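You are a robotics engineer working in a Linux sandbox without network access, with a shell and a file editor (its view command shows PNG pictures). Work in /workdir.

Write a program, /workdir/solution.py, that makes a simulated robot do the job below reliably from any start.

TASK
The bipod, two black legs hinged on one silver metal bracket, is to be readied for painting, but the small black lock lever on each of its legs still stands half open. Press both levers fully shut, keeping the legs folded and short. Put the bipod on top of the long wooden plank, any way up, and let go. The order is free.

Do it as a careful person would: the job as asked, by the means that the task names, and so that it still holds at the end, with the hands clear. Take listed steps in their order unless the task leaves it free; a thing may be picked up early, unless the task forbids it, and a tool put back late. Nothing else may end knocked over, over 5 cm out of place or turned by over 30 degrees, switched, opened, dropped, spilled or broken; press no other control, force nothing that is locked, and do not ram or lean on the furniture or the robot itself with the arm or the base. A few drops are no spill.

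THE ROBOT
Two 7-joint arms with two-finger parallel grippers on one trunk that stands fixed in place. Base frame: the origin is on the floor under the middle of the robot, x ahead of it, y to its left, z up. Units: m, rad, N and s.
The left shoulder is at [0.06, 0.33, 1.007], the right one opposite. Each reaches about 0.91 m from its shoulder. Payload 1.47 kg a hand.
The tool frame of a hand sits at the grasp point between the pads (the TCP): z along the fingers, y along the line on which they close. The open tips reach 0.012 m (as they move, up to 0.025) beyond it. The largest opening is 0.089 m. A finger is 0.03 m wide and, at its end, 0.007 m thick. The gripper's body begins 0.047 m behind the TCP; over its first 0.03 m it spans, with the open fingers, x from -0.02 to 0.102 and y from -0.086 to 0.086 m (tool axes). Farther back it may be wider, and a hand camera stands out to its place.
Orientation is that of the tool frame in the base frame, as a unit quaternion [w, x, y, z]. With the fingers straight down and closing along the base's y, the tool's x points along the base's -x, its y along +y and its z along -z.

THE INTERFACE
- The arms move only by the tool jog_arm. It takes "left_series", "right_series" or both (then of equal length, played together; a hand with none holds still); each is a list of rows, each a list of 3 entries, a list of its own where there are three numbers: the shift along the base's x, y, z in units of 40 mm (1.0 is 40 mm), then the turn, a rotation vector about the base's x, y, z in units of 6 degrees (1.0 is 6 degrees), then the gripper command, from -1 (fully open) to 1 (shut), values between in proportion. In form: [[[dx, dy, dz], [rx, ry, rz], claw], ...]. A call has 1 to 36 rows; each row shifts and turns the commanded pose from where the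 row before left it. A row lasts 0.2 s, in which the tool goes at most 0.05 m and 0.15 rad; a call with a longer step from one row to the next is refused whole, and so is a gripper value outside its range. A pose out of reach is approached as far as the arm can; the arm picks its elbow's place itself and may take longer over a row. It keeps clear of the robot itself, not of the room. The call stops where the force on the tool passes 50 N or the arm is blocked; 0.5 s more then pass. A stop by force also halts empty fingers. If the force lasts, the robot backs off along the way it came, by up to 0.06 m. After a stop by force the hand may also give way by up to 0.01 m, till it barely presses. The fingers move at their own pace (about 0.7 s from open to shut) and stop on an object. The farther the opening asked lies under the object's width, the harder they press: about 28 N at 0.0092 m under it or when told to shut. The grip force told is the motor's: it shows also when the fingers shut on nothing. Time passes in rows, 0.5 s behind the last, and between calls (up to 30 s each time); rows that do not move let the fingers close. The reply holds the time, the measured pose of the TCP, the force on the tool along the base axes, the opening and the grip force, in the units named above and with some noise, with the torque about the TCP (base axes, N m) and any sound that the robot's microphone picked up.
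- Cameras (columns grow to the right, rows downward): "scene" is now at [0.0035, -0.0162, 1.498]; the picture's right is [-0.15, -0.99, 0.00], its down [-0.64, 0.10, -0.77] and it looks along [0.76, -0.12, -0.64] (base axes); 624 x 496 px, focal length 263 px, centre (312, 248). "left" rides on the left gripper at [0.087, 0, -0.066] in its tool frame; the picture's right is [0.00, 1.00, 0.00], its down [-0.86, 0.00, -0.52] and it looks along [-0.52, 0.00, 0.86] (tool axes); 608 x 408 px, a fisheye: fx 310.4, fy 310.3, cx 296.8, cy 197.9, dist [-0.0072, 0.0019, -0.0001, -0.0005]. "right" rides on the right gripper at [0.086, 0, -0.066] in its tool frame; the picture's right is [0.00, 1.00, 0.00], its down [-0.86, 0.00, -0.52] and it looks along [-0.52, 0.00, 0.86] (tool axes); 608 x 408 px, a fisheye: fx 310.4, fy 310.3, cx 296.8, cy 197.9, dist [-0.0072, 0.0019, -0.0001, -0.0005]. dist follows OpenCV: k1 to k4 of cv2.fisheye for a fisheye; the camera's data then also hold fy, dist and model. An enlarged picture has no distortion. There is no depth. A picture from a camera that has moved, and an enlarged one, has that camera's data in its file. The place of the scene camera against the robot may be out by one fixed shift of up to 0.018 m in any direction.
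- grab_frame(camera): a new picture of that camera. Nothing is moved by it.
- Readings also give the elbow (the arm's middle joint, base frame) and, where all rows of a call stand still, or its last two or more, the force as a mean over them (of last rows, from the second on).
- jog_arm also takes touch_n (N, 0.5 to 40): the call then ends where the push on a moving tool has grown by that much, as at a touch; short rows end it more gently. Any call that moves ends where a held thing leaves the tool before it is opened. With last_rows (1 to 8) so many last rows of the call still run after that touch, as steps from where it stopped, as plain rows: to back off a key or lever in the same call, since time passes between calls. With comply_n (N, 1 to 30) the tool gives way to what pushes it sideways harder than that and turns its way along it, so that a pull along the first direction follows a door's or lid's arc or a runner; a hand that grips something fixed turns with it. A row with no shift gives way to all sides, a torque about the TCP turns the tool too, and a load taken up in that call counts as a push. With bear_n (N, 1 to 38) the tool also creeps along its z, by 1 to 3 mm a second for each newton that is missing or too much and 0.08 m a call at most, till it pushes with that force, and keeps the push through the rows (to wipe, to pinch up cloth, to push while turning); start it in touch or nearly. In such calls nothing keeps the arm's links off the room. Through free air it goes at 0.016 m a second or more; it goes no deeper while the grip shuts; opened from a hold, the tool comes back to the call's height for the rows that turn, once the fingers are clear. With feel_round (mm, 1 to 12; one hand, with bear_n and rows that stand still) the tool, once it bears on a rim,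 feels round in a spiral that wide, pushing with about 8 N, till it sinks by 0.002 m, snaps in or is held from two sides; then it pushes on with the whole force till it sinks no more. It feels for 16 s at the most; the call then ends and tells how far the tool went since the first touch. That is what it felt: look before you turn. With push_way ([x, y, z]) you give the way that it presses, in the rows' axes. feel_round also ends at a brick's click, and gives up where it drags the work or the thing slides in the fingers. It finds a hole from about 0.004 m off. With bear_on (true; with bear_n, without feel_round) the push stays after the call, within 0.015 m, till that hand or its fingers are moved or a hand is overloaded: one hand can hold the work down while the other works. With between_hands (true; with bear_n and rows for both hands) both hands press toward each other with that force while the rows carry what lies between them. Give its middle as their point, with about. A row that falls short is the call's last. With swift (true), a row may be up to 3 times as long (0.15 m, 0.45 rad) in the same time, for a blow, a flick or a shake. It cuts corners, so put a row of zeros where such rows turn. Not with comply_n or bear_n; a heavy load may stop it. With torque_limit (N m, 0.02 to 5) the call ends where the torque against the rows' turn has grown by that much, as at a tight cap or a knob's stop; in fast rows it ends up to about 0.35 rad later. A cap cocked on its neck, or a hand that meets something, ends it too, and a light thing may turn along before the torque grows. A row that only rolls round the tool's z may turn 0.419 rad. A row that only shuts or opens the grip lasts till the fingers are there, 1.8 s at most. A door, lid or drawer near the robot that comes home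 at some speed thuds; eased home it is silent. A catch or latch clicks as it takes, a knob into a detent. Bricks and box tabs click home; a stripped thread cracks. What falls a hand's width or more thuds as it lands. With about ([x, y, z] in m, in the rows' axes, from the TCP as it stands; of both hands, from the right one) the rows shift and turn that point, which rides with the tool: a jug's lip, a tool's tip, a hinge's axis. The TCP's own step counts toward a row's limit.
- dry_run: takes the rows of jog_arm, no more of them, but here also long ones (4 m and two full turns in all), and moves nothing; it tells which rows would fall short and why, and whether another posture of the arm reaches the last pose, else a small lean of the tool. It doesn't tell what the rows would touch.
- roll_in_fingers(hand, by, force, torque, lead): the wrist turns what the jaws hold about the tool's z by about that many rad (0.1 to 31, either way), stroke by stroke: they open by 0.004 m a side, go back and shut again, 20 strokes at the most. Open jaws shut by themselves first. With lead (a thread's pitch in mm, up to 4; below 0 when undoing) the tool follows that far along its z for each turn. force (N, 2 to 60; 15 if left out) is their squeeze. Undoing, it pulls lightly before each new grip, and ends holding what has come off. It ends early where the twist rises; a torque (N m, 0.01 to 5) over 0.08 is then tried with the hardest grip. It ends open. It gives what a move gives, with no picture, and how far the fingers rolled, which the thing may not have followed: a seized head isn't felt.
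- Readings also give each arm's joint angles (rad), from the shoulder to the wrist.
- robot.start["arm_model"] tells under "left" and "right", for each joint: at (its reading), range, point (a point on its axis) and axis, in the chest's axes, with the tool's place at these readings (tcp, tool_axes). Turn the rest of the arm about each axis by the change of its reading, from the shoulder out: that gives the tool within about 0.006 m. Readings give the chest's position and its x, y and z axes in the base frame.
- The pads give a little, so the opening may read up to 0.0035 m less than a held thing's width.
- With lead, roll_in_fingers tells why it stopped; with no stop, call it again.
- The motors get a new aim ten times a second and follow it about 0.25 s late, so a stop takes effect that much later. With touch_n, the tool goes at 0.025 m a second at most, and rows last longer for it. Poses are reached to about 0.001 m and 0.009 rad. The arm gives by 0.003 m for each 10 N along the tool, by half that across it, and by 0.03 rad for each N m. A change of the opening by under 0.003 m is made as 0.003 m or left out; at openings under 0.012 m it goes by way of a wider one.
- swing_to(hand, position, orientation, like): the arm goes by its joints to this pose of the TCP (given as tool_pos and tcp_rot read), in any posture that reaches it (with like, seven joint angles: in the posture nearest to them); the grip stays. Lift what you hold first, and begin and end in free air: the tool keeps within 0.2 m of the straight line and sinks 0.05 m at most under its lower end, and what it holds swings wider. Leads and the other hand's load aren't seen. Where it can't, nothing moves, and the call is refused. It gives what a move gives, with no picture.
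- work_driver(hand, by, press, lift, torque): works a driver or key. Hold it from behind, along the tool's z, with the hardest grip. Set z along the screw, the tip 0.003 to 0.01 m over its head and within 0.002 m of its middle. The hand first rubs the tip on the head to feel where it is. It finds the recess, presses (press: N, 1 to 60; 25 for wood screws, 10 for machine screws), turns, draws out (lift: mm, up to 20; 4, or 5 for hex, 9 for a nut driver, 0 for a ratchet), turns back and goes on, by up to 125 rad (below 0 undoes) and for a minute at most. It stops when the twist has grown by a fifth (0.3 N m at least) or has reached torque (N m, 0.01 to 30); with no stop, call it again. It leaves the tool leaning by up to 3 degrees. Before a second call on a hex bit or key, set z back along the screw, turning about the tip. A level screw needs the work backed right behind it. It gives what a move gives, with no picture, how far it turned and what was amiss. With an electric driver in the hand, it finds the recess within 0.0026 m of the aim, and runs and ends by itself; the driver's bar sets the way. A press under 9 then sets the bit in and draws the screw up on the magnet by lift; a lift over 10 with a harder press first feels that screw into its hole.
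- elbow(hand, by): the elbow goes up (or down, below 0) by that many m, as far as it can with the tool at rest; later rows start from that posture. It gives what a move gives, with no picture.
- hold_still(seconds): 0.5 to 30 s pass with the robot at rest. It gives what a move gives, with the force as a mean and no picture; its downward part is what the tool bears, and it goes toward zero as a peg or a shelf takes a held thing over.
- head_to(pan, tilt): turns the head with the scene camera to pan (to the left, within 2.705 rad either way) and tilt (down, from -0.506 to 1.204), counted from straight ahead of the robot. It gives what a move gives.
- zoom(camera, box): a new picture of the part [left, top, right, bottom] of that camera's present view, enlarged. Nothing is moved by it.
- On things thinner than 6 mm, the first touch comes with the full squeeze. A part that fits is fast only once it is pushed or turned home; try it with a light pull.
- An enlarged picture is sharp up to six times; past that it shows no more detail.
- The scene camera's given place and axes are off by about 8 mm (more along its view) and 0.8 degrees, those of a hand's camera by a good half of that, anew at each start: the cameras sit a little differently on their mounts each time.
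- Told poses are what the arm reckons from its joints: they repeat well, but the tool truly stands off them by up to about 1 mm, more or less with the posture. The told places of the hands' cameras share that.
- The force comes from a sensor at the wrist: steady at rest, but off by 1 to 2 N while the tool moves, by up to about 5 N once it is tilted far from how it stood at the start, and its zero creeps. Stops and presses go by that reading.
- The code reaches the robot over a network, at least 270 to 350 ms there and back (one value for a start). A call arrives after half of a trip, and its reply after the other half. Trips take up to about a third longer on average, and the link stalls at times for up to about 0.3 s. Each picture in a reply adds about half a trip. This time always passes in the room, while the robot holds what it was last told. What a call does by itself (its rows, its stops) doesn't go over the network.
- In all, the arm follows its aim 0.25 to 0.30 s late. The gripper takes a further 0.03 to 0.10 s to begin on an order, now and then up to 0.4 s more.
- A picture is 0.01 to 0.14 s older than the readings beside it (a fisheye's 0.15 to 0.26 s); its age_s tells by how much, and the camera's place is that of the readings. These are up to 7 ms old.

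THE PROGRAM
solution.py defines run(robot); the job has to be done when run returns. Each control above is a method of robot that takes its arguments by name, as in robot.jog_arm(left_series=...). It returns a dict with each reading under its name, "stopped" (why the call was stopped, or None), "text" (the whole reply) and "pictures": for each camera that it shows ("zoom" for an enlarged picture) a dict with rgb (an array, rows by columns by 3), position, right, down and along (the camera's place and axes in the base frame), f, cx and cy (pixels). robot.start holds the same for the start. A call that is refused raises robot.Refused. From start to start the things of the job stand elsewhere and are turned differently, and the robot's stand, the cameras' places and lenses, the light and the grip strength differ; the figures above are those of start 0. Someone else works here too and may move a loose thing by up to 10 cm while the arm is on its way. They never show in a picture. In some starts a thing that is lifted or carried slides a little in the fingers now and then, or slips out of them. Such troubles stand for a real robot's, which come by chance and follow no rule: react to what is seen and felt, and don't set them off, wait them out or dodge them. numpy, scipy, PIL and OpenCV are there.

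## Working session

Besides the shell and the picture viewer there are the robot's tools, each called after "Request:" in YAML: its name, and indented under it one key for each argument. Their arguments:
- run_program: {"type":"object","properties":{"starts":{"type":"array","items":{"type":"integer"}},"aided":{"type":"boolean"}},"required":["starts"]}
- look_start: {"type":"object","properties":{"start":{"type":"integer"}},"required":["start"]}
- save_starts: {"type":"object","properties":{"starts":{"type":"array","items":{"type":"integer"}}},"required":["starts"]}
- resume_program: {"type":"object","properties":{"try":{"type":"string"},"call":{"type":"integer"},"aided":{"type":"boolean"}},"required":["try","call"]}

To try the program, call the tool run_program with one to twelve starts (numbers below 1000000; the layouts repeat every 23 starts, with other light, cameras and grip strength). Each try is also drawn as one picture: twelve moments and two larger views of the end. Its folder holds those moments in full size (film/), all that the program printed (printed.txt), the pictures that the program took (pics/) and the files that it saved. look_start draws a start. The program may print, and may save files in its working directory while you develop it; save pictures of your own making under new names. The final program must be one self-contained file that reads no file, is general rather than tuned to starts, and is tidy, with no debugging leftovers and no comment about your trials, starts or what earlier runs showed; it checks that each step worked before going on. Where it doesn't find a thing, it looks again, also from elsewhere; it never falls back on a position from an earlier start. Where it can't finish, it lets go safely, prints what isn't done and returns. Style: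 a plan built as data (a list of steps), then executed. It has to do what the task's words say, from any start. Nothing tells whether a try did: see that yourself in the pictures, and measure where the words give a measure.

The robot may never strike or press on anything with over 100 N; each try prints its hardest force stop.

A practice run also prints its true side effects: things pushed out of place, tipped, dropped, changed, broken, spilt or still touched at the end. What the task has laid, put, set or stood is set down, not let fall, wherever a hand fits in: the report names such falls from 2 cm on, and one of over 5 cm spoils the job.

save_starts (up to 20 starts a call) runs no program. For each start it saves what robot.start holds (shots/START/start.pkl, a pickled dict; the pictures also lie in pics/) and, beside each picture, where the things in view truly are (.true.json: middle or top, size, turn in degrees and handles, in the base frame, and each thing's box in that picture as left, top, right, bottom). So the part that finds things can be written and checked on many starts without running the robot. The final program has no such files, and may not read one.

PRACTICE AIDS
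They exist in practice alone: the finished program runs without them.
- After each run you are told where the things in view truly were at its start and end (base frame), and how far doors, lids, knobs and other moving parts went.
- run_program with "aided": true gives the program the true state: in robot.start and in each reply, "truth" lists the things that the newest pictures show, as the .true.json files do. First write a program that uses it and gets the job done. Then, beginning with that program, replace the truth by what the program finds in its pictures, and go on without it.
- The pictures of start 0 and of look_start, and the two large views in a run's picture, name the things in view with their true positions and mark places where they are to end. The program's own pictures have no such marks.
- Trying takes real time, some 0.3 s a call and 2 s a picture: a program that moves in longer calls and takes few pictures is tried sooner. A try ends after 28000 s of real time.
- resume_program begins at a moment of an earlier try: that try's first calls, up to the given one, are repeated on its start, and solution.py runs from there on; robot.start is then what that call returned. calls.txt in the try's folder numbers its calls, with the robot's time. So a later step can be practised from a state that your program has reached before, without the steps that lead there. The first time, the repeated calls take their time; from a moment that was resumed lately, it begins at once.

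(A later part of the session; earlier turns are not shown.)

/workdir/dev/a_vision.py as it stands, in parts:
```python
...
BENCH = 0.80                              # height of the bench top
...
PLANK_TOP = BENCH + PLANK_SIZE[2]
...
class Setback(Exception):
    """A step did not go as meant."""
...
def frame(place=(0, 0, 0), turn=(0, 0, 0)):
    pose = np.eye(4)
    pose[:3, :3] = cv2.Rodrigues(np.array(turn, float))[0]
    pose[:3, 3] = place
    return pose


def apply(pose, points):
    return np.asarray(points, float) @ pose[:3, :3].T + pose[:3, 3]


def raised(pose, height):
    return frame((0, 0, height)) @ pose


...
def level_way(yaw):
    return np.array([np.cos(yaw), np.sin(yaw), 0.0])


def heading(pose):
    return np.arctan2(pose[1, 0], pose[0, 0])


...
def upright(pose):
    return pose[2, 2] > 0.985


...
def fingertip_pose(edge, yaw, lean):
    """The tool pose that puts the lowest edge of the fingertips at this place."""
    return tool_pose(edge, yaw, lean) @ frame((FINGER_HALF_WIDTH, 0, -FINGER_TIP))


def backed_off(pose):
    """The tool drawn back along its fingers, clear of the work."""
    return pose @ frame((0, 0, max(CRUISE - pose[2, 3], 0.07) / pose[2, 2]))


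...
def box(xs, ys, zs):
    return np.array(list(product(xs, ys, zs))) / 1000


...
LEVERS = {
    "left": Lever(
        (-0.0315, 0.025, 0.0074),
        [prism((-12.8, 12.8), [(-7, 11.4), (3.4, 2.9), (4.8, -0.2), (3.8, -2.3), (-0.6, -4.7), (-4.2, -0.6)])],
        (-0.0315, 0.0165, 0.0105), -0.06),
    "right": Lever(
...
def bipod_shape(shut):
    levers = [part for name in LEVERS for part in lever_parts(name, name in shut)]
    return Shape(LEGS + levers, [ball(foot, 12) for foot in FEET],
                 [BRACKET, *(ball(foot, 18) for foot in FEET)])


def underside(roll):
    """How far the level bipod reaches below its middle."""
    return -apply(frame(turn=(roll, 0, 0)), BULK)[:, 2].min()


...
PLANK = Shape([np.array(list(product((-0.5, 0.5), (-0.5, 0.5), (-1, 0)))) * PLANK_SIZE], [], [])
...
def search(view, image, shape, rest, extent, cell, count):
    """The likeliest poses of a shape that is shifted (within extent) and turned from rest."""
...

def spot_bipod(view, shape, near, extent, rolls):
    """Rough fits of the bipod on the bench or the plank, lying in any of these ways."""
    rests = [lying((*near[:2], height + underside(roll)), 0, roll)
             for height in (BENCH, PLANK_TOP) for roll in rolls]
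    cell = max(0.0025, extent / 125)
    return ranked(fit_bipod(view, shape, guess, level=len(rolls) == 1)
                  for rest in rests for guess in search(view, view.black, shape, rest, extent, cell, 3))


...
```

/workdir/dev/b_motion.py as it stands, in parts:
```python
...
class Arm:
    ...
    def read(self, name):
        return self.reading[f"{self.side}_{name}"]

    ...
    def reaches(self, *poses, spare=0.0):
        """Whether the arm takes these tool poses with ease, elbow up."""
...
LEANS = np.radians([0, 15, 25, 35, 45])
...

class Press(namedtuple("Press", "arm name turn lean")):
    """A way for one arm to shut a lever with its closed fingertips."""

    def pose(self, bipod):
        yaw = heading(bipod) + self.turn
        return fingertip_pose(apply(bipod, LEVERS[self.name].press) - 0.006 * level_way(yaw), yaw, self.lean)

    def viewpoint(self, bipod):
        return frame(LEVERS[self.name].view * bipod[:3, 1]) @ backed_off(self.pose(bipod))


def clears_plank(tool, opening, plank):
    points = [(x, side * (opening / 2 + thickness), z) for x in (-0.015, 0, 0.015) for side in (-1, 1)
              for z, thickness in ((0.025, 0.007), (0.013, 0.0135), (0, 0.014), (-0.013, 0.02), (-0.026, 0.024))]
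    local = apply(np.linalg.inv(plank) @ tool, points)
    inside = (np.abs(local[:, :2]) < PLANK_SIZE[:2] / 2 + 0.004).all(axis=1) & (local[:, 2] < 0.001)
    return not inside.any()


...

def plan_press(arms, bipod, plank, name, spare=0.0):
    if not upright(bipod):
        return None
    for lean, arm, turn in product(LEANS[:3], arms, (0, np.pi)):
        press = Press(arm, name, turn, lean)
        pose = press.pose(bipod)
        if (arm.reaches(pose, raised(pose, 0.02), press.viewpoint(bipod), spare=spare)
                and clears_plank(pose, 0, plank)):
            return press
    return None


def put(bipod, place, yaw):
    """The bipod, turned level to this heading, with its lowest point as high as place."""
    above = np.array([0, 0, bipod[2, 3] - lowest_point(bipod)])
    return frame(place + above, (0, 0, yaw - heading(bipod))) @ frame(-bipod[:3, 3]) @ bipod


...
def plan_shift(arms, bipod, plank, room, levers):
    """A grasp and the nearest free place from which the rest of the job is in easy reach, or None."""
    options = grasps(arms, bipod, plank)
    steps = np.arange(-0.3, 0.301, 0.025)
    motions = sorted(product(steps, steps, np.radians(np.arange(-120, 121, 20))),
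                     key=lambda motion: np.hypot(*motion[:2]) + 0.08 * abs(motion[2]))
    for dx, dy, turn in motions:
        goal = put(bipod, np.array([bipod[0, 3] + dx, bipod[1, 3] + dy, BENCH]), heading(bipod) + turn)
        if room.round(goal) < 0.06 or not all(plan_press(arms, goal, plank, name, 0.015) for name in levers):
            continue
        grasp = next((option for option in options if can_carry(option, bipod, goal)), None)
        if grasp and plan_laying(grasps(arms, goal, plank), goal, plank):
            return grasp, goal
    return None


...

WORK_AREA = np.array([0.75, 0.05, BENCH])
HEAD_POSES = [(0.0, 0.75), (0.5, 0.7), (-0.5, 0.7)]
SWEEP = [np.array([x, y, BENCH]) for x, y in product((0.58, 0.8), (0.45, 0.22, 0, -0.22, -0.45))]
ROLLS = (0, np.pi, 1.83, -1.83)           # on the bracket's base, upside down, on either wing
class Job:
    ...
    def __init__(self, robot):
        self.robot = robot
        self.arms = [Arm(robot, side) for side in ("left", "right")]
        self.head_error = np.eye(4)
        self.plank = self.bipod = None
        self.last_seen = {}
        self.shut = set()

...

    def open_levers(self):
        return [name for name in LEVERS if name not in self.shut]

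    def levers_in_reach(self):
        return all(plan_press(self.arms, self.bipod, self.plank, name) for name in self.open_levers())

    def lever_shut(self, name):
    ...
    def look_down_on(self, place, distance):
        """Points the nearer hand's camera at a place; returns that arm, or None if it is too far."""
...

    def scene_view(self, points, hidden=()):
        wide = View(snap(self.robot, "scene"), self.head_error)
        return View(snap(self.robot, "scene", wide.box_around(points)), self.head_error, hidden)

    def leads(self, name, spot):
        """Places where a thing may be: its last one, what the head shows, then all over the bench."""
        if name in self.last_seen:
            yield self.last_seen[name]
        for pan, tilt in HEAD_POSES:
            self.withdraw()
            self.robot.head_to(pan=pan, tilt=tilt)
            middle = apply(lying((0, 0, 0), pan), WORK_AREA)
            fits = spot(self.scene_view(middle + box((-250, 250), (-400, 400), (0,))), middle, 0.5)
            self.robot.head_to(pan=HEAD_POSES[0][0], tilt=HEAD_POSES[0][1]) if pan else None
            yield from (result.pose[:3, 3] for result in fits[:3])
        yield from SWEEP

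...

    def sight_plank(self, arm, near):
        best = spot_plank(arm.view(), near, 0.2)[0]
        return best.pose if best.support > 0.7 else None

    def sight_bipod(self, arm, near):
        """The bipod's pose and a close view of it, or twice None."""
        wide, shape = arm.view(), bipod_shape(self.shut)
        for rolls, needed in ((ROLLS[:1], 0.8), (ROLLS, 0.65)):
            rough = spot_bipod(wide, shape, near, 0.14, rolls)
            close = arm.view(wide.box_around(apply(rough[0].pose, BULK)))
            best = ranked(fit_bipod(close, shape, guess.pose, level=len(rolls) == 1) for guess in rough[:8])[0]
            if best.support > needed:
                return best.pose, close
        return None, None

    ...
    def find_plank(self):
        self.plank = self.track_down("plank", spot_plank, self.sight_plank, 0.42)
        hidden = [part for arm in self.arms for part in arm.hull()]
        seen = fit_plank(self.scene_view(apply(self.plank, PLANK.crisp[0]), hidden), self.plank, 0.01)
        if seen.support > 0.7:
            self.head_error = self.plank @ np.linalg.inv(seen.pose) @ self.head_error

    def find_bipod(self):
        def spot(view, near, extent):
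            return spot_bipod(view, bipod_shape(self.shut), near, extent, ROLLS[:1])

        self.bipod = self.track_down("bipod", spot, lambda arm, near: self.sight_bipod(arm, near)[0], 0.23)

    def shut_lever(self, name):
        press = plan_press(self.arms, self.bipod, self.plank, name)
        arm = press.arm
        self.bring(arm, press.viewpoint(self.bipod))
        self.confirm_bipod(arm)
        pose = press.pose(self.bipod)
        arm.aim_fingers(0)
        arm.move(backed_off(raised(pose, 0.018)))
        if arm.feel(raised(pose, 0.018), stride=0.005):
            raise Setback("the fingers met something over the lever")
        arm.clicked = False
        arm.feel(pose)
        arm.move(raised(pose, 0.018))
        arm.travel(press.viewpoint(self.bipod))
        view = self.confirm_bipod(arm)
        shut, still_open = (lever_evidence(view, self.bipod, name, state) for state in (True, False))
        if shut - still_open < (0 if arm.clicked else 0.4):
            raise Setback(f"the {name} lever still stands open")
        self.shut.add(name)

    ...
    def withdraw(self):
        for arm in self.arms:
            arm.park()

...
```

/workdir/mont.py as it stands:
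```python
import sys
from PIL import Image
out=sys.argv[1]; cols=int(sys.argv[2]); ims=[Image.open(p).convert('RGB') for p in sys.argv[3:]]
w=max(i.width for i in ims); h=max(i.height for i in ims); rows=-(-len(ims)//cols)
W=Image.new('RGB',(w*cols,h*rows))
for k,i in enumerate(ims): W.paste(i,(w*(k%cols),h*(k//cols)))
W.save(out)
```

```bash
    if len(r) != 9: print('   fits', [round(x.support, 2) for x in r[:6]], _fmt(r[0].pose))
    return r
_sb = Job.sight_bipod
def sight_bipod(self, arm, near):
    p, v = _sb(self, arm, near)
    if p is not None and 'bipod' in _truth:
        b = _truth['bipod']; P = lying(b['centre'], np.radians(b['yaw'])) @ frame((-0.073, 0, -0.005))
        print('  bipod err', (apply(np.linalg.inv(P) @ p, (0.073, 0, 0)) * 1000 - (73, 0, 0)).round(1), '%.1f' % np.degrees(wrap(heading(p) - heading(P))), 'tilt', b.get('tilt'), _state())
    if p is not None:
        print('  evidence', {n: [round(lever_evidence(v, p, n, s), 2) for s in (True, False)] for n in LEVERS})
    return p, v
Job.sight_bipod = sight_bipod
_fp = Job.find_plank
def find_plank(self):
    _fp(self); print('  plank', _fmt(self.plank), _truth.get('length of timber', {}).get('centre'), _truth.get('length of timber', {}).get('yaw'), 'head fix', (apply(self.head_error, self.plank[:3, 3]) - self.plank[:3, 3]).round(3))
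_pu = Job.plank_under
def plank_under(self, arm, held):
    p = _pu(self, arm, held); print('  plank under', _fmt(p), _truth.get('length of timber', {}).get('centre'), _truth.get('length of timber', {}).get('yaw'), _state()); return p
Job.plank_under = plank_under
_pk = Job.pick_up
def pick_up(self, grasp, height):
    print('  grasp', grasp.arm.side, HOLDS.index(grasp.hold), round(np.degrees(grasp.turn)), round(np.degrees(grasp.lean)), 'height', height); return _pk(self, grasp, height)
Job.pick_up = pick_up
PLAN[1] = PLAN[1]._replace(action=find_plank)
E
cat > build.sh <<'E'
#!/bin/sh
cd /workdir; cat dev/a_vision.py dev/b_motion.py > dev/sol.py
if [ "$1" = final ]; then cp dev/sol.py solution.py; else cat dev/sol.py dev/c_debug.py $1 > solution.py; fi
python3 -c "import ast;ast.parse(open('solution.py').read())"; wc -l dev/sol.py
E
chmod +x build.sh; ./build.sh
cat > dev/t_plan.py <<'E'
import sys,time,pickle; sys.path.insert(0,'/workdir/dev'); sys.path.insert(0,'/workdir')
from sol import *; from summ import things
class R: pass
for n in range(12):
    r=R(); r.start=pickle.load(open(f'shots/{n}/start.pkl','rb')); T=things(n); j=Job(r)
    b=T['bipod']; B=lying([*b['centre'][:2],0.8],np.radians(b['yaw']))@frame((-0.073,0,0.015))
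    t=T['length of timber']; P=lying([*t['centre'][:2],0.838],np.radians(t['yaw']))
    j.bipod,j.plank=B,P
    d=lambda g:(g.arm.side[0],HOLDS.index(g.hold),round(np.degrees(g.turn)),round(np.degrees(g.lean)))
    t0=time.time(); pr=[plan_press(j.arms,B,P,k) for k in LEVERS]; L=j.laying()
    print(n,[p and (p.arm.side[0],round(np.degrees(p.turn)),round(np.degrees(p.lean))) for p in pr],'lay',L and (d(L[0]),apply(np.linalg.inv(P),L[1][:3,3]).round(3)),'%.2f'%(time.time()-t0),end=' ')
    if not all(pr) or not L:
        class Rm:
            def round(s,g):
                q=apply(np.linalg.inv(P)@g,np.linspace((-0.075,0,0),(0.075,0,0),11)); return min(np.linalg.norm(np.maximum(np.abs(q[:,:2])-PLANK_SIZE[:2]/2,0),axis=1).min()-0.01,apply(g,BULK)[:,0].min()-0.42)
        t0=time.time(); s=plan_shift(j.arms,B,P,Rm(),list(LEVERS) if not all(pr) else [])
        print('shift',s and (d(s[0]),(s[1]-B)[:2,3].round(3),round(np.degrees(wrap(heading(s[1])-heading(B))))),'%.2f'%(time.time()-t0),end='')
        if s: j.bipod=s[1]; L=j.laying(); print(' then',d(L[0]),apply(np.linalg.inv(P),L[1][:3,3]).round(3),end='')
    print()
    v=View(r.start['pictures']['scene']); t0=time.time()
    f=spot_plank(v,WORK_AREA,0.5); g=spot_bipod(v,bipod_shape(()),WORK_AREA,0.5,ROLLS[:1])
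    print('     scene',[(round(x.support,2),round(apart(x.pose,P),3)) for x in f],[(round(x.support,2),round(apart(x.pose,B),3)) for x in g],'%.1fs'%(time.time()-t0))
E
python3 dev/t_plan.py | sed 's/np.float64//g'
```

```text
991 dev/sol.py
0 [('l', 0, 0), ('l', 0, 0)] lay (('l', 0, 0, 15), array([ 0.   , -0.   ,  0.015])) 0.01 
     scene [(0.61, (0.015)), (0.61, (0.015)), (0.52, (0.014)), (0.52, (0.014))] [(0.0, (0.015)), (0.0, (0.143)), (0.0, (0.511)), (0.0, (0.132)), (0.0, (0.047)), (0.0, (0.137))] 0.3s
1 [None, None] lay (('l', 0, 180, 25), array([0.   , 0.   , 0.015])) 0.01 shift (('l', 0, 180, 25), array([-0.05,  0.  ]), 0) 0.03 then ('l', 0, 180, 15) [0.    0.    0.015]
     scene [(1.0, (0.007)), (1.0, (0.007)), (1.0, (0.007)), (1.0, (0.007))] [(0.0, (0.302)), (0.0, (0.01)), (0.0, (0.291)), (0.0, (0.282)), (0.0, (0.062)), (0.0, (0.459))] 0.3s
2 [('l', 0, 0), ('l', 0, 0)] lay (('l', 0, 0, 35), array([0.025, 0.   , 0.015])) 0.01 
     scene [(0.75, (0.013)), (0.75, (0.013)), (0.75, (0.013)), (0.75, (0.013))] [(0.0, (0.012)), (0.0, (0.145)), (0.0, (0.014)), (0.0, (0.055)), (0.0, (0.142)), (0.0, (0.058))] 0.3s
3 [None, None] lay (('l', 0, 0, 35), array([ 0.   , -0.   ,  0.015])) 0.01 shift (('l', 0, 0, 35), array([0.   , 0.025]), -20) 0.02 then ('l', 0, 0, 15) [0.    0.    0.015]
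     scene [(1.0, (0.018)), (1.0, (0.018)), (0.69, (0.032)), (0.69, (0.032))] [(0.0, (0.018)), (0.0, (0.326)), (0.0, (0.016)), (0.0, (0.302)), (0.0, (0.051)), (0.0, (0.61))] 0.3s
4 [('l', 180, 25), ('l', 180, 25)] lay (('l', 0, 180, 15), array([0.   , 0.   , 0.015])) 0.01 
     scene [(0.72, (0.018)), (0.72, (0.018)), (0.62, (0.131)), (0.62, (0.131))] [(0.0, (0.02)), (0.0, (0.02)), (0.0, (0.428)), (0.0, (0.072)), (0.0, (0.424)), (0.0, (0.069))] 0.3s
5 [('r', 0, 0), ('l', 0, 15)] lay (('r', 0, 0, 15), array([0.   , 0.   , 0.015])) 0.01 
     scene [(0.98, (0.021)), (0.98, (0.021)), (0.98, (0.021)), (0.98, (0.021))] [(0.0, (0.017)), (0.0, (0.206)), (0.0, (0.015)), (0.0, (0.05)), (0.0, (0.198)), (0.0, (0.406))] 0.3s
6 [None, None] lay (('l', 1, -90, 15), array([-0.075,  0.   ,  0.015])) 0.01 shift (('l', 1, -90, 25), array([-0.025,  0.   ]), -20) 0.03 then ('l', 0, 0, 15) [0.    0.    0.015]
     scene [(0.71, (0.018)), (0.71, (0.018)), (0.58, (0.094)), (0.58, (0.094))] [(0.0, (0.016)), (0.0, (0.02)), (0.0, (0.239)), (0.0, (0.061)), (0.0, (0.064)), (0.0, (0.231))] 0.3s
7 [None, None] lay (('l', 2, 90, 25), array([-0.025, -0.   ,  0.015])) 0.01 shift (('l', 2, 90, 25), array([-0.15,  0.  ]), -20) 0.73 then ('l', 2, 90, 25) [-0.025 -0.     0.015]
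     scene [(0.81, (0.049)), (0.81, (0.049)), (0.63, (0.088)), (0.63, (0.088))] [(0.0, (0.315)), (0.0, (0.062)), (0.0, (0.544)), (0.0, (0.309)), (0.0, (0.038)), (0.0, (0.307))] 0.3s
8 [('r', 0, 15), ('r', 0, 15)] lay (('r', 0, 0, 25), array([-0.05 ,  0.   ,  0.015])) 0.01 
     scene [(0.69, (0.015)), (0.69, (0.015)), (0.4, (0.089)), (0.4, (0.089))] [(0.0, (0.013)), (0.0, (0.019)), (0.0, (0.135)), (0.0, (0.064)), (0.0, (0.142)), (0.0, (0.068))] 0.3s
9 [('l', 0, 0), ('l', 0, 0)] lay (('r', 2, 90, 15), array([-0.   ,  0.   ,  0.015])) 0.01 
     scene [(0.49, (0.011)), (0.49, (0.011)), (0.34, (0.06)), (0.34, (0.06))] [(0.0, (0.006)), (0.0, (0.27)), (0.0, (0.007)), (0.0, (0.239)), (0.0, (0.054)), (0.0, (0.417))] 0.3s
10 [('l', 0, 0), ('l', 0, 0)] lay (('l', 0, 0, 25), array([ 0.025, -0.   ,  0.015])) 0.01 
     scene [(0.52, (0.089)), (0.52, (0.089)), (0.46, (0.03)), (0.46, (0.03))] [(0.0, (0.046)), (0.0, (0.04)), (0.0, (0.653)), (0.0, (0.038)), (0.0, (0.038)), (0.0, (0.625))] 0.3s
11 [('l', 0, 0), ('l', 0, 0)] lay (('l', 0, 0, 25), array([-0.   , -0.   ,  0.015])) 0.01 
     scene [(1.0, (0.018)), (1.0, (0.018)), (1.0, (0.018)), (1.0, (0.018))] [(0.0, (0.015)), (0.0, (0.152)), (0.0, (0.01)), (0.0, (0.128)), (0.0, (0.044)), (0.0, (0.051))] 0.3s
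```

```bash
cd /workdir && python3 - <<'E'
s=open('dev/b_motion.py').read()
def rep(a,b,n=1):
    global s
    assert s.count(a)==n,(s.count(a),a)
    s=s.replace(a,b)
rep('''class Press(namedtuple("Press", "arm name turn lean")):
    """A way for one arm to shut a lever with its closed fingertips."""

    def pose(self, bipod):
        yaw = heading(bipod) + self.turn
        return fingertip_pose(apply(bipod, LEVERS[self.name].press) - 0.006 * level_way(yaw), yaw, self.lean)

    def viewpoint(self, bipod):
        return frame(LEVERS[self.name].view * bipod[:3, 1]) @ backed_off(self.pose(bipod))
''','''class Press(namedtuple("Press", "arm turn lean")):
    """A way for one arm to shut levers with its closed fingertips."""

    def pose(self, bipod, name):
        yaw = heading(bipod) + self.turn
        return fingertip_pose(apply(bipod, LEVERS[name].press) - 0.006 * level_way(yaw), yaw, self.lean)

    def viewpoint(self, bipod, name):
        return frame(LEVERS[name].view * bipod[:3, 1]) @ backed_off(self.pose(bipod, name))
''')
a=s.index('def plan_press('); b=s.index('def put(')
s=s[:a]+'''def plan_press(arms, bipod, plank, names, spare=0.0):
    """The most upright way to press all these levers, or None."""
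    def serves(press, name):
        pose = press.pose(bipod, name)
        return (upright(bipod) and clears_plank(pose, 0, plank)
                and press.arm.reaches(pose, raised(pose, 0.02), press.viewpoint(bipod, name), spare=spare))

    options = (Press(arm, turn, lean) for lean, arm, turn in product(LEANS[:3], arms, (0, np.pi)))
    return next((press for press in options if all(serves(press, name) for name in names)), None)


'''+s[b:]
rep("not all(plan_press(arms, goal, plank, name, 0.015) for name in levers)","not plan_press(arms, goal, plank, levers, 0.015)")
rep("return all(plan_press(self.arms, self.bipod, self.plank, name) for name in self.open_levers())","return self.pressing() is not None")
rep('''    def open_levers(self):
        return [name for name in LEVERS if name not in self.shut]
''','''    def open_levers(self):
        return [name for name in LEVERS if name not in self.shut]

    def pressing(self):
        return plan_press(self.arms, self.bipod, self.plank, self.open_levers())
''')
rep("press = plan_press(self.arms, self.bipod, self.plank, name)\n","press = self.pressing()\n")
rep("press.viewpoint(self.bipod)","press.viewpoint(self.bipod, name)",2)
rep("press.pose(self.bipod)","press.pose(self.bipod, name)")
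a=s.index('    def leads('); b=s.index('    def sight_plank(')
s=s[:a]+'''    def leads(self, name, cue, shape, height):
        """Places where a thing may be: where it last was, what the head shows, then all over the bench."""
        if name in self.last_seen:
            yield self.last_seen[name]
        for pan, tilt in HEAD_POSES:
            self.withdraw()
            self.turn_head(pan, tilt)
            rest = frame(WORK_RANGE * level_way(pan) + (0, 0, height))
            view = self.scene_view(apply(rest, box((-250, 250), (-400, 400), (0,))))
            yield from (pose[:3, 3] for pose in search(view, getattr(view, cue), shape, rest, 0.5, 0.004, 5))
        yield from (np.array([x, y, height]) for x, y in SWEEP)

    def track_down(self, name, leads, sight, distance):
        """Follows the leads till a hand camera has the thing squarely in view."""
        tried = []
        for place in leads:
            if any(np.linalg.norm(place - earlier) < 0.05 for earlier in tried):
                continue
            tried.append(place)
            for _ in range(3):
                arm = self.look_down_on(place, distance)
                pose = sight(arm, place) if arm else None
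                if pose is None:
                    break
                offset, place = np.linalg.norm(pose[:2, 3] - place[:2]), pose[:3, 3]
                if offset < 0.07:
                    self.last_seen[name] = place
                    return pose
        raise Setback(f"the {name} is not to be seen")

'''+s[b:]
rep('''    def scene_view(self, points, hidden=()):
''','''    def turn_head(self, pan, tilt):
        if self.head != (pan, tilt):
            self.robot.head_to(pan=pan, tilt=tilt)
            self.head = (pan, tilt)

    def scene_view(self, points, hidden=()):
''')
rep("        self.head_error = np.eye(4)\n","        self.head, self.head_error = None, np.eye(4)\n")
rep('''        self.plank = self.track_down("plank", spot_plank, self.sight_plank, 0.42)
''','''        self.plank = self.track_down("plank", self.leads("plank", "wood", PLANK, PLANK_TOP), self.sight_plank, 0.42)
        self.turn_head(*HEAD_POSES[0])
''')
rep('''        def spot(view, near, extent):
            return spot_bipod(view, bipod_shape(self.shut), near, extent, ROLLS[:1])

        self.bipod = self.track_down("bipod", spot, lambda arm, near: self.sight_bipod(arm, near)[0], 0.23)
''','''        leads = self.leads("bipod", "black", bipod_shape(self.shut), BENCH + underside(0))
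        self.bipod = self.track_down("bipod", leads, lambda arm, near: self.sight_bipod(arm, near)[0], 0.23)
        self.turn_head(*HEAD_POSES[0])
''')
rep("WORK_AREA = np.array([0.75, 0.05, BENCH])","WORK_RANGE = 0.75")
rep("SWEEP = [np.array([x, y, BENCH]) for x, y in product((0.58, 0.8), (0.45, 0.22, 0, -0.22, -0.45))]","SWEEP = list(product((0.58, 0.8), (0.45, 0.22, 0, -0.22, -0.45)))")
rep("spot_bipod(wide, shape, near, 0.14, rolls)","spot_bipod(wide, shape, near, rolls)")
open('dev/b_motion.py','w').write(s)
s=open('dev/a_vision.py').read()
rep("def spot_bipod(view, shape, near, extent, rolls):","def spot_bipod(view, shape, near, rolls):")
rep("    cell = max(0.0025, extent / 125)\n","")
rep("rest, extent, cell, 3))","rest, 0.14, 0.0025, 3))")
open('dev/a_vision.py','w').write(s)
E
./build.sh
```

```text
1000 dev/sol.py
```

Request:
run_program:
  starts: [0]
  aided: true

```text
start 0: the program ran to its end; ended at 112 s after 66 calls; force stops 0; side effects: none; picture: runs/006_start0/film.png
truly, at the start (base frame, m): left leg lock lever middle [0.657, 0.269, 0.825], turned to 45.0 degrees (shut 0.0, open 80.0); right leg lock lever middle [0.67, 0.23, 0.833], turned to 45.0 degrees (shut 0.0, open 80.0); bipod middle [0.761, 0.29, 0.82], turned 25.0 degrees; length of timber middle [0.582, -0.166, 0.819], turned -67.0 degrees; left swivel foot middle [0.62, 0.24, 0.813], turned to -7.7 degrees (shut -32.0, open 32.0); right swivel foot middle [0.628, 0.212, 0.815], turned to 26.5 degrees (shut -32.0, open 32.0); left inner leg tube middle [0.688, 0.271, 0.814], slid to -0.0 (shut 0.0, open 0.085); right inner leg tube middle [0.694, 0.245, 0.816], slid to -0.0 (shut 0.0, open 0.085); left bipod leg middle [0.695, 0.274, 0.814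], turned to -0.1 degrees (shut 0.0, open 90.0); right bipod leg middle [0.702, 0.249, 0.817], turned to -0.1 degrees (shut 0.0, open 90.0)
truly, at the end (base frame, m): left leg lock lever middle [0.588, -0.13, 0.861], turned to -0.0 degrees (shut 0.0, open 80.0); right leg lock lever middle [0.552, -0.14, 0.866], turned to -0.0 degrees (shut 0.0, open 80.0); bipod middle [0.61, -0.234, 0.859], turned -67.0 degrees; length of timber middle [0.582, -0.166, 0.819], turned -67.0 degrees; vice screw bar middle [0.41, 0.92, 0.846], turned to 0.0 degrees (shut 0.0, open 200.0)
truly, parts that move: left leg lock lever turns from 0 (shut) to 80 (open) degrees: 45 at the start, -0 to 45 on the way, -0 at the end; right leg lock lever turns from 0 (shut) to 80 (open) degrees: 45 at the start, -0 to 45 on the way, -0 at the end; left swivel foot turns from -32 (shut) to 32 (open) degrees: -7.7 at the start, -15.2 to -7.7 on the way, -15.2 at the end; right swivel foot turns from -32 (shut) to 32 (open) degrees: 26.5 at the start, 17.1 to 26.5 on the way, 17.4 at the end; left inner leg tube slides from 0 (shut) to 85 (open) mm: -0 at the start, -0 to -0 on the way, -0 at the end; right inner leg tube slides from 0 (shut) to 85 (open) mm: -0 at the start, -0 to -0 on the way, -0 at the end; left bipod leg turns from 0 (shut) to 90 (open) degrees: -0.1 at the start, -3 to -0.1 on the way, -3 at the end; right bipod leg turns from 0 (shut) to 90 (open) degrees: -0.1 at the start, -3 to -0.1 on the way, -3 at the end
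> (0.707 0.269 0.878 yaw 25 lean 15) w 0.0370 F [-0.2, 0.0, -0.8] q [0.2, 0.5, -0.1, 1.6, -0.1, 0.8, 0.7]  
    t85 l 25 rows -> (0.587 -0.177 0.881 yaw -66 lean 15) w 0.0370 F [-0.2, 0.2, -0.6] q [0.5, 0.9, 0.4, 1.1, -0.2, 0.9, -0.3]  
   fits [1.0, 1.0, 0.72, 0.72] (0.582 -0.165 0.838 yaw 114 roll 0 pitch -0)
  plank under (0.582 -0.165 0.838 yaw 114 roll 0 pitch -0) [0.582, -0.166, 0.819] -67.0 ds=0.0 dt=-0.0 fwotbb=-0.0 gps=-0.0 gsp=-0.0 lbj=-3.3 lbl=-3.0 lilt=0.0 llll=-0.0 lsf=-9.8 lb=-0.0 rbj=11.1 rbl=-3.0 rilt=0.0 rlll=-0.0 rsf=17.3 sps=1620.0 ssp=0.0063 vsb=0.0
    t89 l 37 rows -> (0.587 -0.177 0.873 yaw -66 lean 15) w 0.0370 F [0.4, -0.6, 1.0] q [0.5, 0.9, 0.4, 1.1, -0.2, 0.9, -0.3] stopped in row 9 (left hand): the force on the tool changed by as much as was asked; the c 
    t90 l 1 rows -> (0.587 -0.177 0.873 yaw -66 lean 15) w 0.0571 F [0.0, -0.1, 0.3] q [0.5, 0.9, 0.4, 1.1, -0.2, 0.9, -0.3]  
    t92 l 4 rows -> (0.579 -0.160 0.944 yaw -66 lean 15) w 0.0571 F [0.0, -0.1, 0.2] q [0.5, 0.7, 0.4, 1.2, -0.2, 1.0, -0.3]  
Step: find the plank
    t94 l 6 rows -> (0.507 -0.091 1.049 yaw -66 lean 15) w 0.0888 F [0.1, -0.1, 0.5] q [0.3, 0.3, 0.5, 1.5, -0.0, 1.1, -0.4]  
    t101 r 18 rows -> (0.605 -0.157 1.158 yaw 18 lean 20) w 0.0888 F [-0.1, -0.2, -0.3] q [0.1, 0.1, 0.2, 1.5, -0.0, 1.2, 0.0]  
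   fits [1.0, 1.0, 0.71, 0.71] (0.581 -0.166 0.838 yaw 114 roll 0 pitch 0)
  plank (0.581 -0.166 0.838 yaw 114 roll 0 pitch 0) [0.582, -0.166, 0.819] -67.0 head fix [-0.02  -0.001  0.013]
Step: find the bipod
    t105 r 7 rows -> (0.568 -0.171 0.998 yaw 18 lean 20) w 0.0888 F [0.2, -0.4, -0.1] q [0.1, -0.0, 0.2, 2.1, 0.0, 0.7, -0.0]  
   fits [0.58, 0.44, 0.36, 0.31, 0.23, 0.12] (0.581 -0.166 0.853 yaw -68 roll 0 pitch 0)
   fits [0.68, 0.65, 0.49, 0.45, 0.29, 0.26] (0.581 -0.167 0.853 yaw -68 roll 0 pitch 0)
   fits [0.82, 0.81, 0.7, 0.68, 0.63, 0.58] (0.580 -0.166 0.849 yaw -67 roll 8 pitch 2)
   fits [0.93, 0.93, 0.75, 0.72, 0.7, 0.69] (0.580 -0.167 0.849 yaw -67 roll 7 pitch 3)
  bipod err [-0.8 -1.4 -0.8] 0.1 tilt 2 ds=0.0 dt=-0.0 fwotbb=-0.0 gps=-0.0 gsp=-0.0 lbj=-3.3 lbl=-3.0 lilt=-0.0 llll=-0.0 lsf=-15.2 lb=-0.0 rbj=11.2 rbl=-3.0 rilt=-0.0 rlll=-0.0 rsf=17.4 sps=1620.0 ssp=0.0063 vsb=0.0
  evidence {'left': [0.0, 0.0], 'right': [1.0, 0.0]}
Step: take the hands away
    t110 r 5 rows -> (0.472 -0.201 1.050 yaw 18 lean 20) w 0.0888 F [0.4, 0.2, -0.4] q [0.1, -0.4, 0.2, 2.3, 0.1, 0.9, -0.1]  
Done: both levers are shut and the bipod lies on the plank.
```

```bash
cd /workdir && sed -e 's/ds=.* lbj=[^ ]*//' -e 's/sps=.*//' runs/006_start0/printed.txt | cut -c1-220 | head -70; ls runs/006_start0/pics | grep png | tr '\n' ' '
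```

```text
Step: gauge the hand cameras
    t1 l 1 rows -> (0.372 0.275 1.078 yaw -180 lean 0) w 0.0888 F [-0.1, -0.1, 0.0] q [1.1, -0.8, -0.6, 2.2, -0.4, 1.6, -2.5]  
  fingers 0.99 [ 4.9  3.9 -3.1]
    t6 r 1 rows -> (0.385 -0.070 1.101 yaw 180 lean 0) w 0.0888 F [-0.1, 0.1, 0.0] q [0.7, -0.2, 0.0, 1.9, 0.0, 1.5, -2.5]  
  fingers 0.99 [ 0.2 -4.8 -1.6]
Step: find the plank
    t18 r 18 rows -> (0.628 -0.157 1.158 yaw 17 lean 20) w 0.0888 F [0.2, -0.2, 0.2] q [0.1, 0.2, 0.2, 1.4, -0.0, 1.2, 0.0]  
   fits [1.0, 1.0, 0.74, 0.74] (0.581 -0.166 0.838 yaw 114 roll 0 pitch 0)
  plank (0.581 -0.166 0.838 yaw 114 roll 0 pitch 0) [0.582, -0.166, 0.819] -67.0 head fix [-0.02  -0.     0.013]
Step: find the bipod
    t27 l 17 rows -> (0.679 0.268 0.949 yaw -5 lean 20) w 0.0888 F [-0.1, -0.3, -0.2] q [0.1, 0.3, 0.1, 1.8, -0.0, 0.7, 0.0]  
   fits [0.91, 0.51, 0.38, 0.37, 0.32, 0.29] (0.696 0.263 0.815 yaw 25 roll -0 pitch 0)
   fits [0.95, 0.53, 0.45, 0.43, 0.43, 0.29] (0.696 0.263 0.815 yaw 25 roll -0 pitch 0)
  bipod err [2.5 2.6 0.1] -0.0 tilt 0 fwotbb=-0.0 gps=-0.0 gsp=-0.0 lbj=10.1 lbl=-0.1 lilt=-0.0 llll=45.0 lsf=-7.7 lb=-0.0 rbj=-0.6 rbl=-0.1 rilt=-0.0 rlll=45.0 rsf=26.5 
  evidence {'left': [0.0, 1.0], 'right': [0.03, 1.0]}
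Step: shut the left lever
    t31 l 8 rows -> (0.693 0.214 0.926 yaw 25 lean -0) w 0.0888 F [-0.1, 0.0, -0.2] q [0.2, 0.7, -0.0, 1.2, 0.0, 1.3, 0.6]  
   fits [0.95, 0.36, 0.33, 0.33, 0.27, 0.23] (0.696 0.264 0.815 yaw 25 roll -0 pitch -0)
   fits [0.96, 0.44, 0.38, 0.35, 0.33, 0.25] (0.695 0.263 0.815 yaw 25 roll -0 pitch -0)
  bipod err [ 2.1  3.3 -0. ] 0.1 tilt 0 fwotbb=-0.0 gps=-0.0 gsp=-0.0 lbj=10.1 lbl=-0.1 lilt=-0.0 llll=45.0 lsf=-7.7 lb=-0.0 rbj=-0.6 rbl=-0.1 rilt=-0.0 rlll=45.0 rsf=26.5 
  evidence {'left': [0.0, 1.0], 'right': [0.0, 0.0]}
    t34 l 4 rows -> (0.668 0.268 0.939 yaw 25 lean 0) w 0.0000 F [-0.2, -0.1, -0.3] q [0.1, 0.5, -0.0, 1.4, 0.0, 1.2, 0.5]  
    t38 l 15 rows -> (0.668 0.268 0.868 yaw 25 lean -0) w 0.0000 F [-0.2, 0.0, 0.1] q [0.1, 0.6, -0.0, 1.5, 0.0, 1.0, 0.5]  
    t41 l 12 rows -> (0.668 0.268 0.852 yaw 25 lean 0) w 0.0000 F [0.2, 0.1, 0.5] q [0.1, 0.6, -0.0, 1.6, 0.0, 1.0, 0.5]  ['heard: click']
    t43 l 2 rows -> (0.668 0.269 0.868 yaw 25 lean 0) w 0.0000 F [0.0, 0.1, -0.1] q [0.1, 0.6, -0.0, 1.6, 0.0, 1.0, 0.5]  
    t44 l 4 rows -> (0.668 0.268 0.938 yaw 25 lean -0) w 0.0000 F [-0.1, -0.2, 0.1] q [0.1, 0.5, -0.0, 1.4, 0.0, 1.2, 0.5]  
    t46 l 4 rows -> (0.693 0.215 0.925 yaw 25 lean -0) w 0.0888 F [-0.2, 0.1, 0.0] q [0.2, 0.6, -0.0, 1.3, 0.0, 1.2, 0.6]  
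   fits [0.93, 0.55, 0.41, 0.37, 0.3, 0.06] (0.696 0.264 0.815 yaw 25 roll -0 pitch -0)
   fits [0.93, 0.51, 0.44, 0.34, 0.32, 0.07] (0.696 0.263 0.815 yaw 25 roll -0 pitch -0)
  bipod err [2.3 2.4 0. ] 0.0 tilt 0 fwotbb=-0.0 gps=-0.0 gsp=-0.0 lbj=10.1 lbl=-0.1 lilt=-0.0 llll=-0.0 lsf=-9.2 lb=-0.0 rbj=-0.6 rbl=-0.1 rilt=-0.0 rlll=45.0 rsf=26.3 
  evidence {'left': [0.0, 0.0], 'right': [0.0, 0.0]}
Step: shut the right lever
    t49 l 4 rows -> (0.658 0.283 0.925 yaw 25 lean 0) w 0.0888 F [-0.1, -0.1, -0.2] q [0.1, 0.5, -0.0, 1.5, 0.0, 1.1, 0.5]  
   fits [0.97, 0.61, 0.35, 0.35, 0.34, 0.26] (0.696 0.263 0.815 yaw 25 roll 0 pitch 0)
   fits [0.99, 0.54, 0.44, 0.35, 0.33, 0.31] (0.696 0.263 0.815 yaw 25 roll 0 pitch 0)
  bipod err [2.5 2.  0.2] -0.2 tilt 0 fwotbb=-0.0 gps=-0.0 gsp=-0.0 lbj=10.1 lbl=-0.1 lilt=-0.0 llll=-0.0 lsf=-9.2 lb=-0.0 rbj=-0.6 rbl=-0.1 rilt=-0.0 rlll=45.0 rsf=26.3 
  evidence {'left': [0.0, 0.0], 'right': [0.05, 1.0]}
    t52 l 4 rows -> (0.683 0.228 0.940 yaw 25 lean 0) w 0.0000 F [0.0, 0.4, 0.2] q [0.2, 0.6, -0.0, 1.3, 0.0, 1.2, 0.6]  
    t56 l 15 rows -> (0.683 0.229 0.870 yaw 24 lean 0) w 0.0000 F [0.0, 0.0, 0.2] q [0.2, 0.6, -0.0, 1.4, 0.0, 1.1, 0.6]  
    t60 l 13 rows -> (0.684 0.229 0.854 yaw 25 lean -0) w 0.0000 F [0.3, -0.6, 1.4] q [0.2, 0.7, -0.0, 1.4, 0.0, 1.0, 0.6] stopped in row 13 (left hand): the force on the tool changed by as much as was asked; the  ['hear
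    t61 l 2 rows -> (0.682 0.230 0.870 yaw 25 lean 0) w 0.0000 F [0.1, 0.0, 0.2] q [0.2, 0.6, -0.0, 1.4, 0.0, 1.1, 0.6]  
    t63 l 4 rows -> (0.681 0.229 0.940 yaw 24 lean 0) w 0.0000 F [0.0, -0.1, 0.1] q [0.2, 0.6, -0.0, 1.3, 0.0, 1.2, 0.6]  
    t65 l 4 rows -> (0.657 0.284 0.925 yaw 25 lean -0) w 0.0888 F [0.1, -0.1, 0.2] q [0.1, 0.5, -0.0, 1.5, 0.0, 1.1, 0.5]  
   fits [0.9, 0.42, 0.35, 0.35, 0.29, 0.28] (0.696 0.264 0.815 yaw 25 roll 0 pitch 0)
   fits [0.9, 0.5, 0.38, 0.35, 0.33, 0.29] (0.696 0.264 0.815 yaw 25 roll 0 pitch 0)
  bipod err [2.8 2.7 0.2] -0.3 tilt 0 fwotbb=-0.0 gps=-0.0 gsp=-0.0 lbj=10.1 lbl=-0.1 lilt=-0.0 llll=-0.0 lsf=-9.3 lb=-0.0 rbj=-0.4 rbl=-0.1 rilt=-0.0 rlll=-0.0 rsf=25.3 
  evidence {'left': [0.0, 0.0], 'right': [1.0, 0.0]}
Step: lay the bipod on the plank
  grasp left 0 0 15 height 0.8380000000000001
    t68 l 4 rows -> (0.686 0.259 0.925 yaw 25 lean 15) w 0.0888 F [0.0, -0.1, 0.4] q [0.2, 0.4, -0.1, 1.7, -0.1, 0.8, 0.7]  
   fits [0.9, 0.45, 0.38, 0.35, 0.3, 0.29] (0.696 0.264 0.815 yaw 25 roll 0 pitch -0)
   fits [0.88, 0.53, 0.42, 0.35, 0.31, 0.3] (0.696 0.264 0.815 yaw 25 roll 0 pitch -0)
  bipod err [2.5 2.7 0. ] -0.1 tilt 0 fwotbb=-0.0 gps=-0.0 gsp=-0.0 lbj=10.1 lbl=-0.1 lilt=-0.0 llll=-0.0 lsf=-9.3 lb=-0.0 rbj=-0.4 rbl=-0.1 rilt=-0.0 rlll=-0.0 rsf=25.3 
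  evidence {'left': [1.0, 0.0], 'right': [0.88, 0.0]}
    t71 l 2 rows -> (0.685 0.258 0.924 yaw 25 lean 15) w 0.0561 F [0.1, -0.1, 0.3] q [0.2, 0.4, -0.1, 1.7, -0.1, 0.8, 0.7]  
    t76 l 24 rows -> (0.706 0.270 0.834 yaw 25 lean 15) w 0.0561 F [0.0, -0.3, 0.5] q [0.2, 0.6, -0.1, 1.7, -0.2, 0.7, 0.7]  
    t78 l 1 rows -> (0.706 0.271 0.835 yaw 25 lean 15) w 0.0370 F [-0.2, 0.2, 3.1] q [0.2, 0.6, -0.1, 1.7, -0.2, 0.7, 0.7]  
    t79 l 4 rows -> (0.707 0.269 0.878 yaw 25 lean 15) w 0.0370 F [-0.2, 0.0, -0.8] q [0.2, 0.5, -0.1, 1.6, -0.1, 0.8, 0.7]  
    t85 l 25 rows -> (0.587 -0.177 0.881 yaw -66 lean 15) w 0.0370 F [-0.2, 0.2, -0.6] q [0.5, 0.9, 0.4, 1.1, -0.2, 0.9, -0.3]  
   fits [1.0, 1.0, 0.72, 0.72] (0.582 -0.165 0.838 yaw 114 roll 0 pitch -0)
  plank under (0.582 -0.165 0.838 yaw 114 roll 0 pitch -0) [0.582, -0.166, 0.819] -67.0  lbl=-3.0 lilt=0.0 llll=-0.0 lsf=-9.8 lb=-0.0 rbj=11.1 rbl=-3.0 rilt=0.0 rlll=-0.0 rsf=17.3 
    t89 l 37 rows -> (0.587 -0.177 0.873 yaw -66 lean 15) w 0.0370 F [0.4, -0.6, 1.0] q [0.5, 0.9, 0.4, 1.1, -0.2, 0.9, -0.3] stopped in row 9 (left hand): the force on the tool changed by as much as was asked; the c 
    t90 l 1 rows -> (0.587 -0.177 0.873 yaw -66 lean 15) w 0.0571 F [0.0, -0.1, 0.3] q [0.5, 0.9, 0.4, 1.1, -0.2, 0.9, -0.3]  
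    t92 l 4 rows -> (0.579 -0.160 0.944 yaw -66 lean 15) w 0.0571 F [0.0, -0.1, 0.2] q [0.5, 0.7, 0.4, 1.2, -0.2, 1.0, -0.3]  
Step: find the plank
    t94 l 6 rows -> (0.507 -0.091 1.049 yaw -66 lean 15) w 0.0888 F [0.1, -0.1, 0.5] q [0.3, 0.3, 0.5, 1.5, -0.0, 1.1, -0.4]  
    t101 r 18 rows -> (0.605 -0.157 1.158 yaw 18 lean 20) w 0.0888 F [-0.1, -0.2, -0.3] q [0.1, 0.1, 0.2, 1.5, -0.0, 1.2, 0.0]  
   fits [1.0, 1.0, 0.71, 0.71] (0.581 -0.166 0.838 yaw 114 roll 0 pitch 0)
  plank (0.581 -0.166 0.838 yaw 114 roll 0 pitch 0) [0.582, -0.166, 0.819] -67.0 head fix [-0.02  -0.001  0.013]
Step: find the bipod
000_left.png 000_right.png 000_scene.png 002_zoom.png 006_zoom.png 010_scene.png 011_zoom.png 014_right.png 015_scene.png 016_zoom.png 018_scene.png 019_zoom.png 022_left.png 023_zoom.png 025_left.png 026_zoom.png 036_left.png 037_zoom.png 039_left.png 041_zoom.png 050_left.png 051_zoom.png 054_left.png 055_zoom.png 063_scene.png 064_zoom.png 073_right.png 074_scene.png 075_zoom.png 077_right.png 078_zoom.png 079_zoom.png 
```

View /workdir/runs/006_start0/film.png

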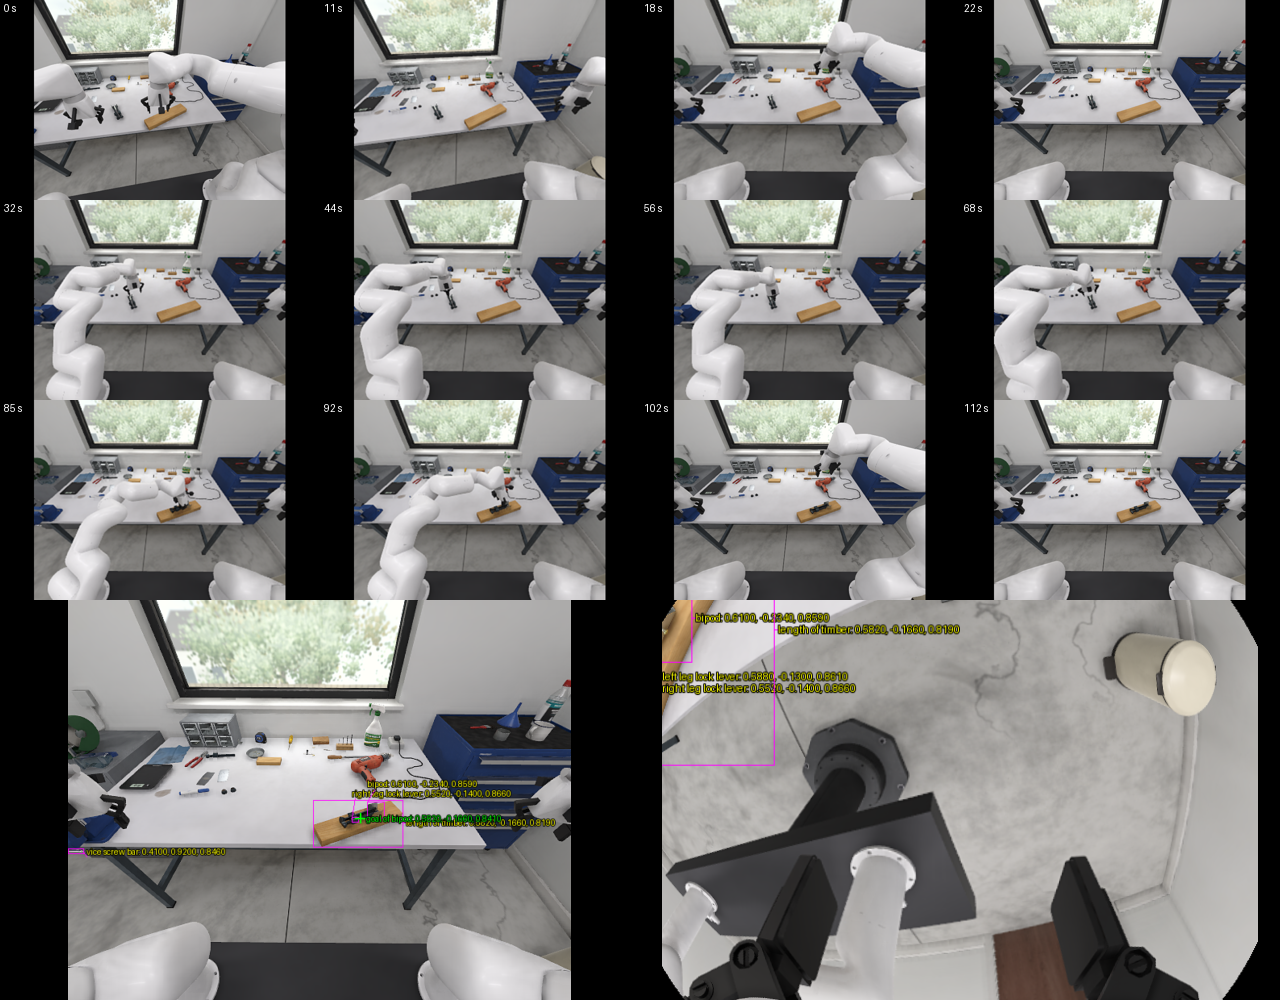

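```bash
cd /workdir && python3 mont.py pics/a.png 3 $(ls runs/006_start0/pics/{026,037,041,051,055,079}_zoom.png)
```

```text
(no output)
```

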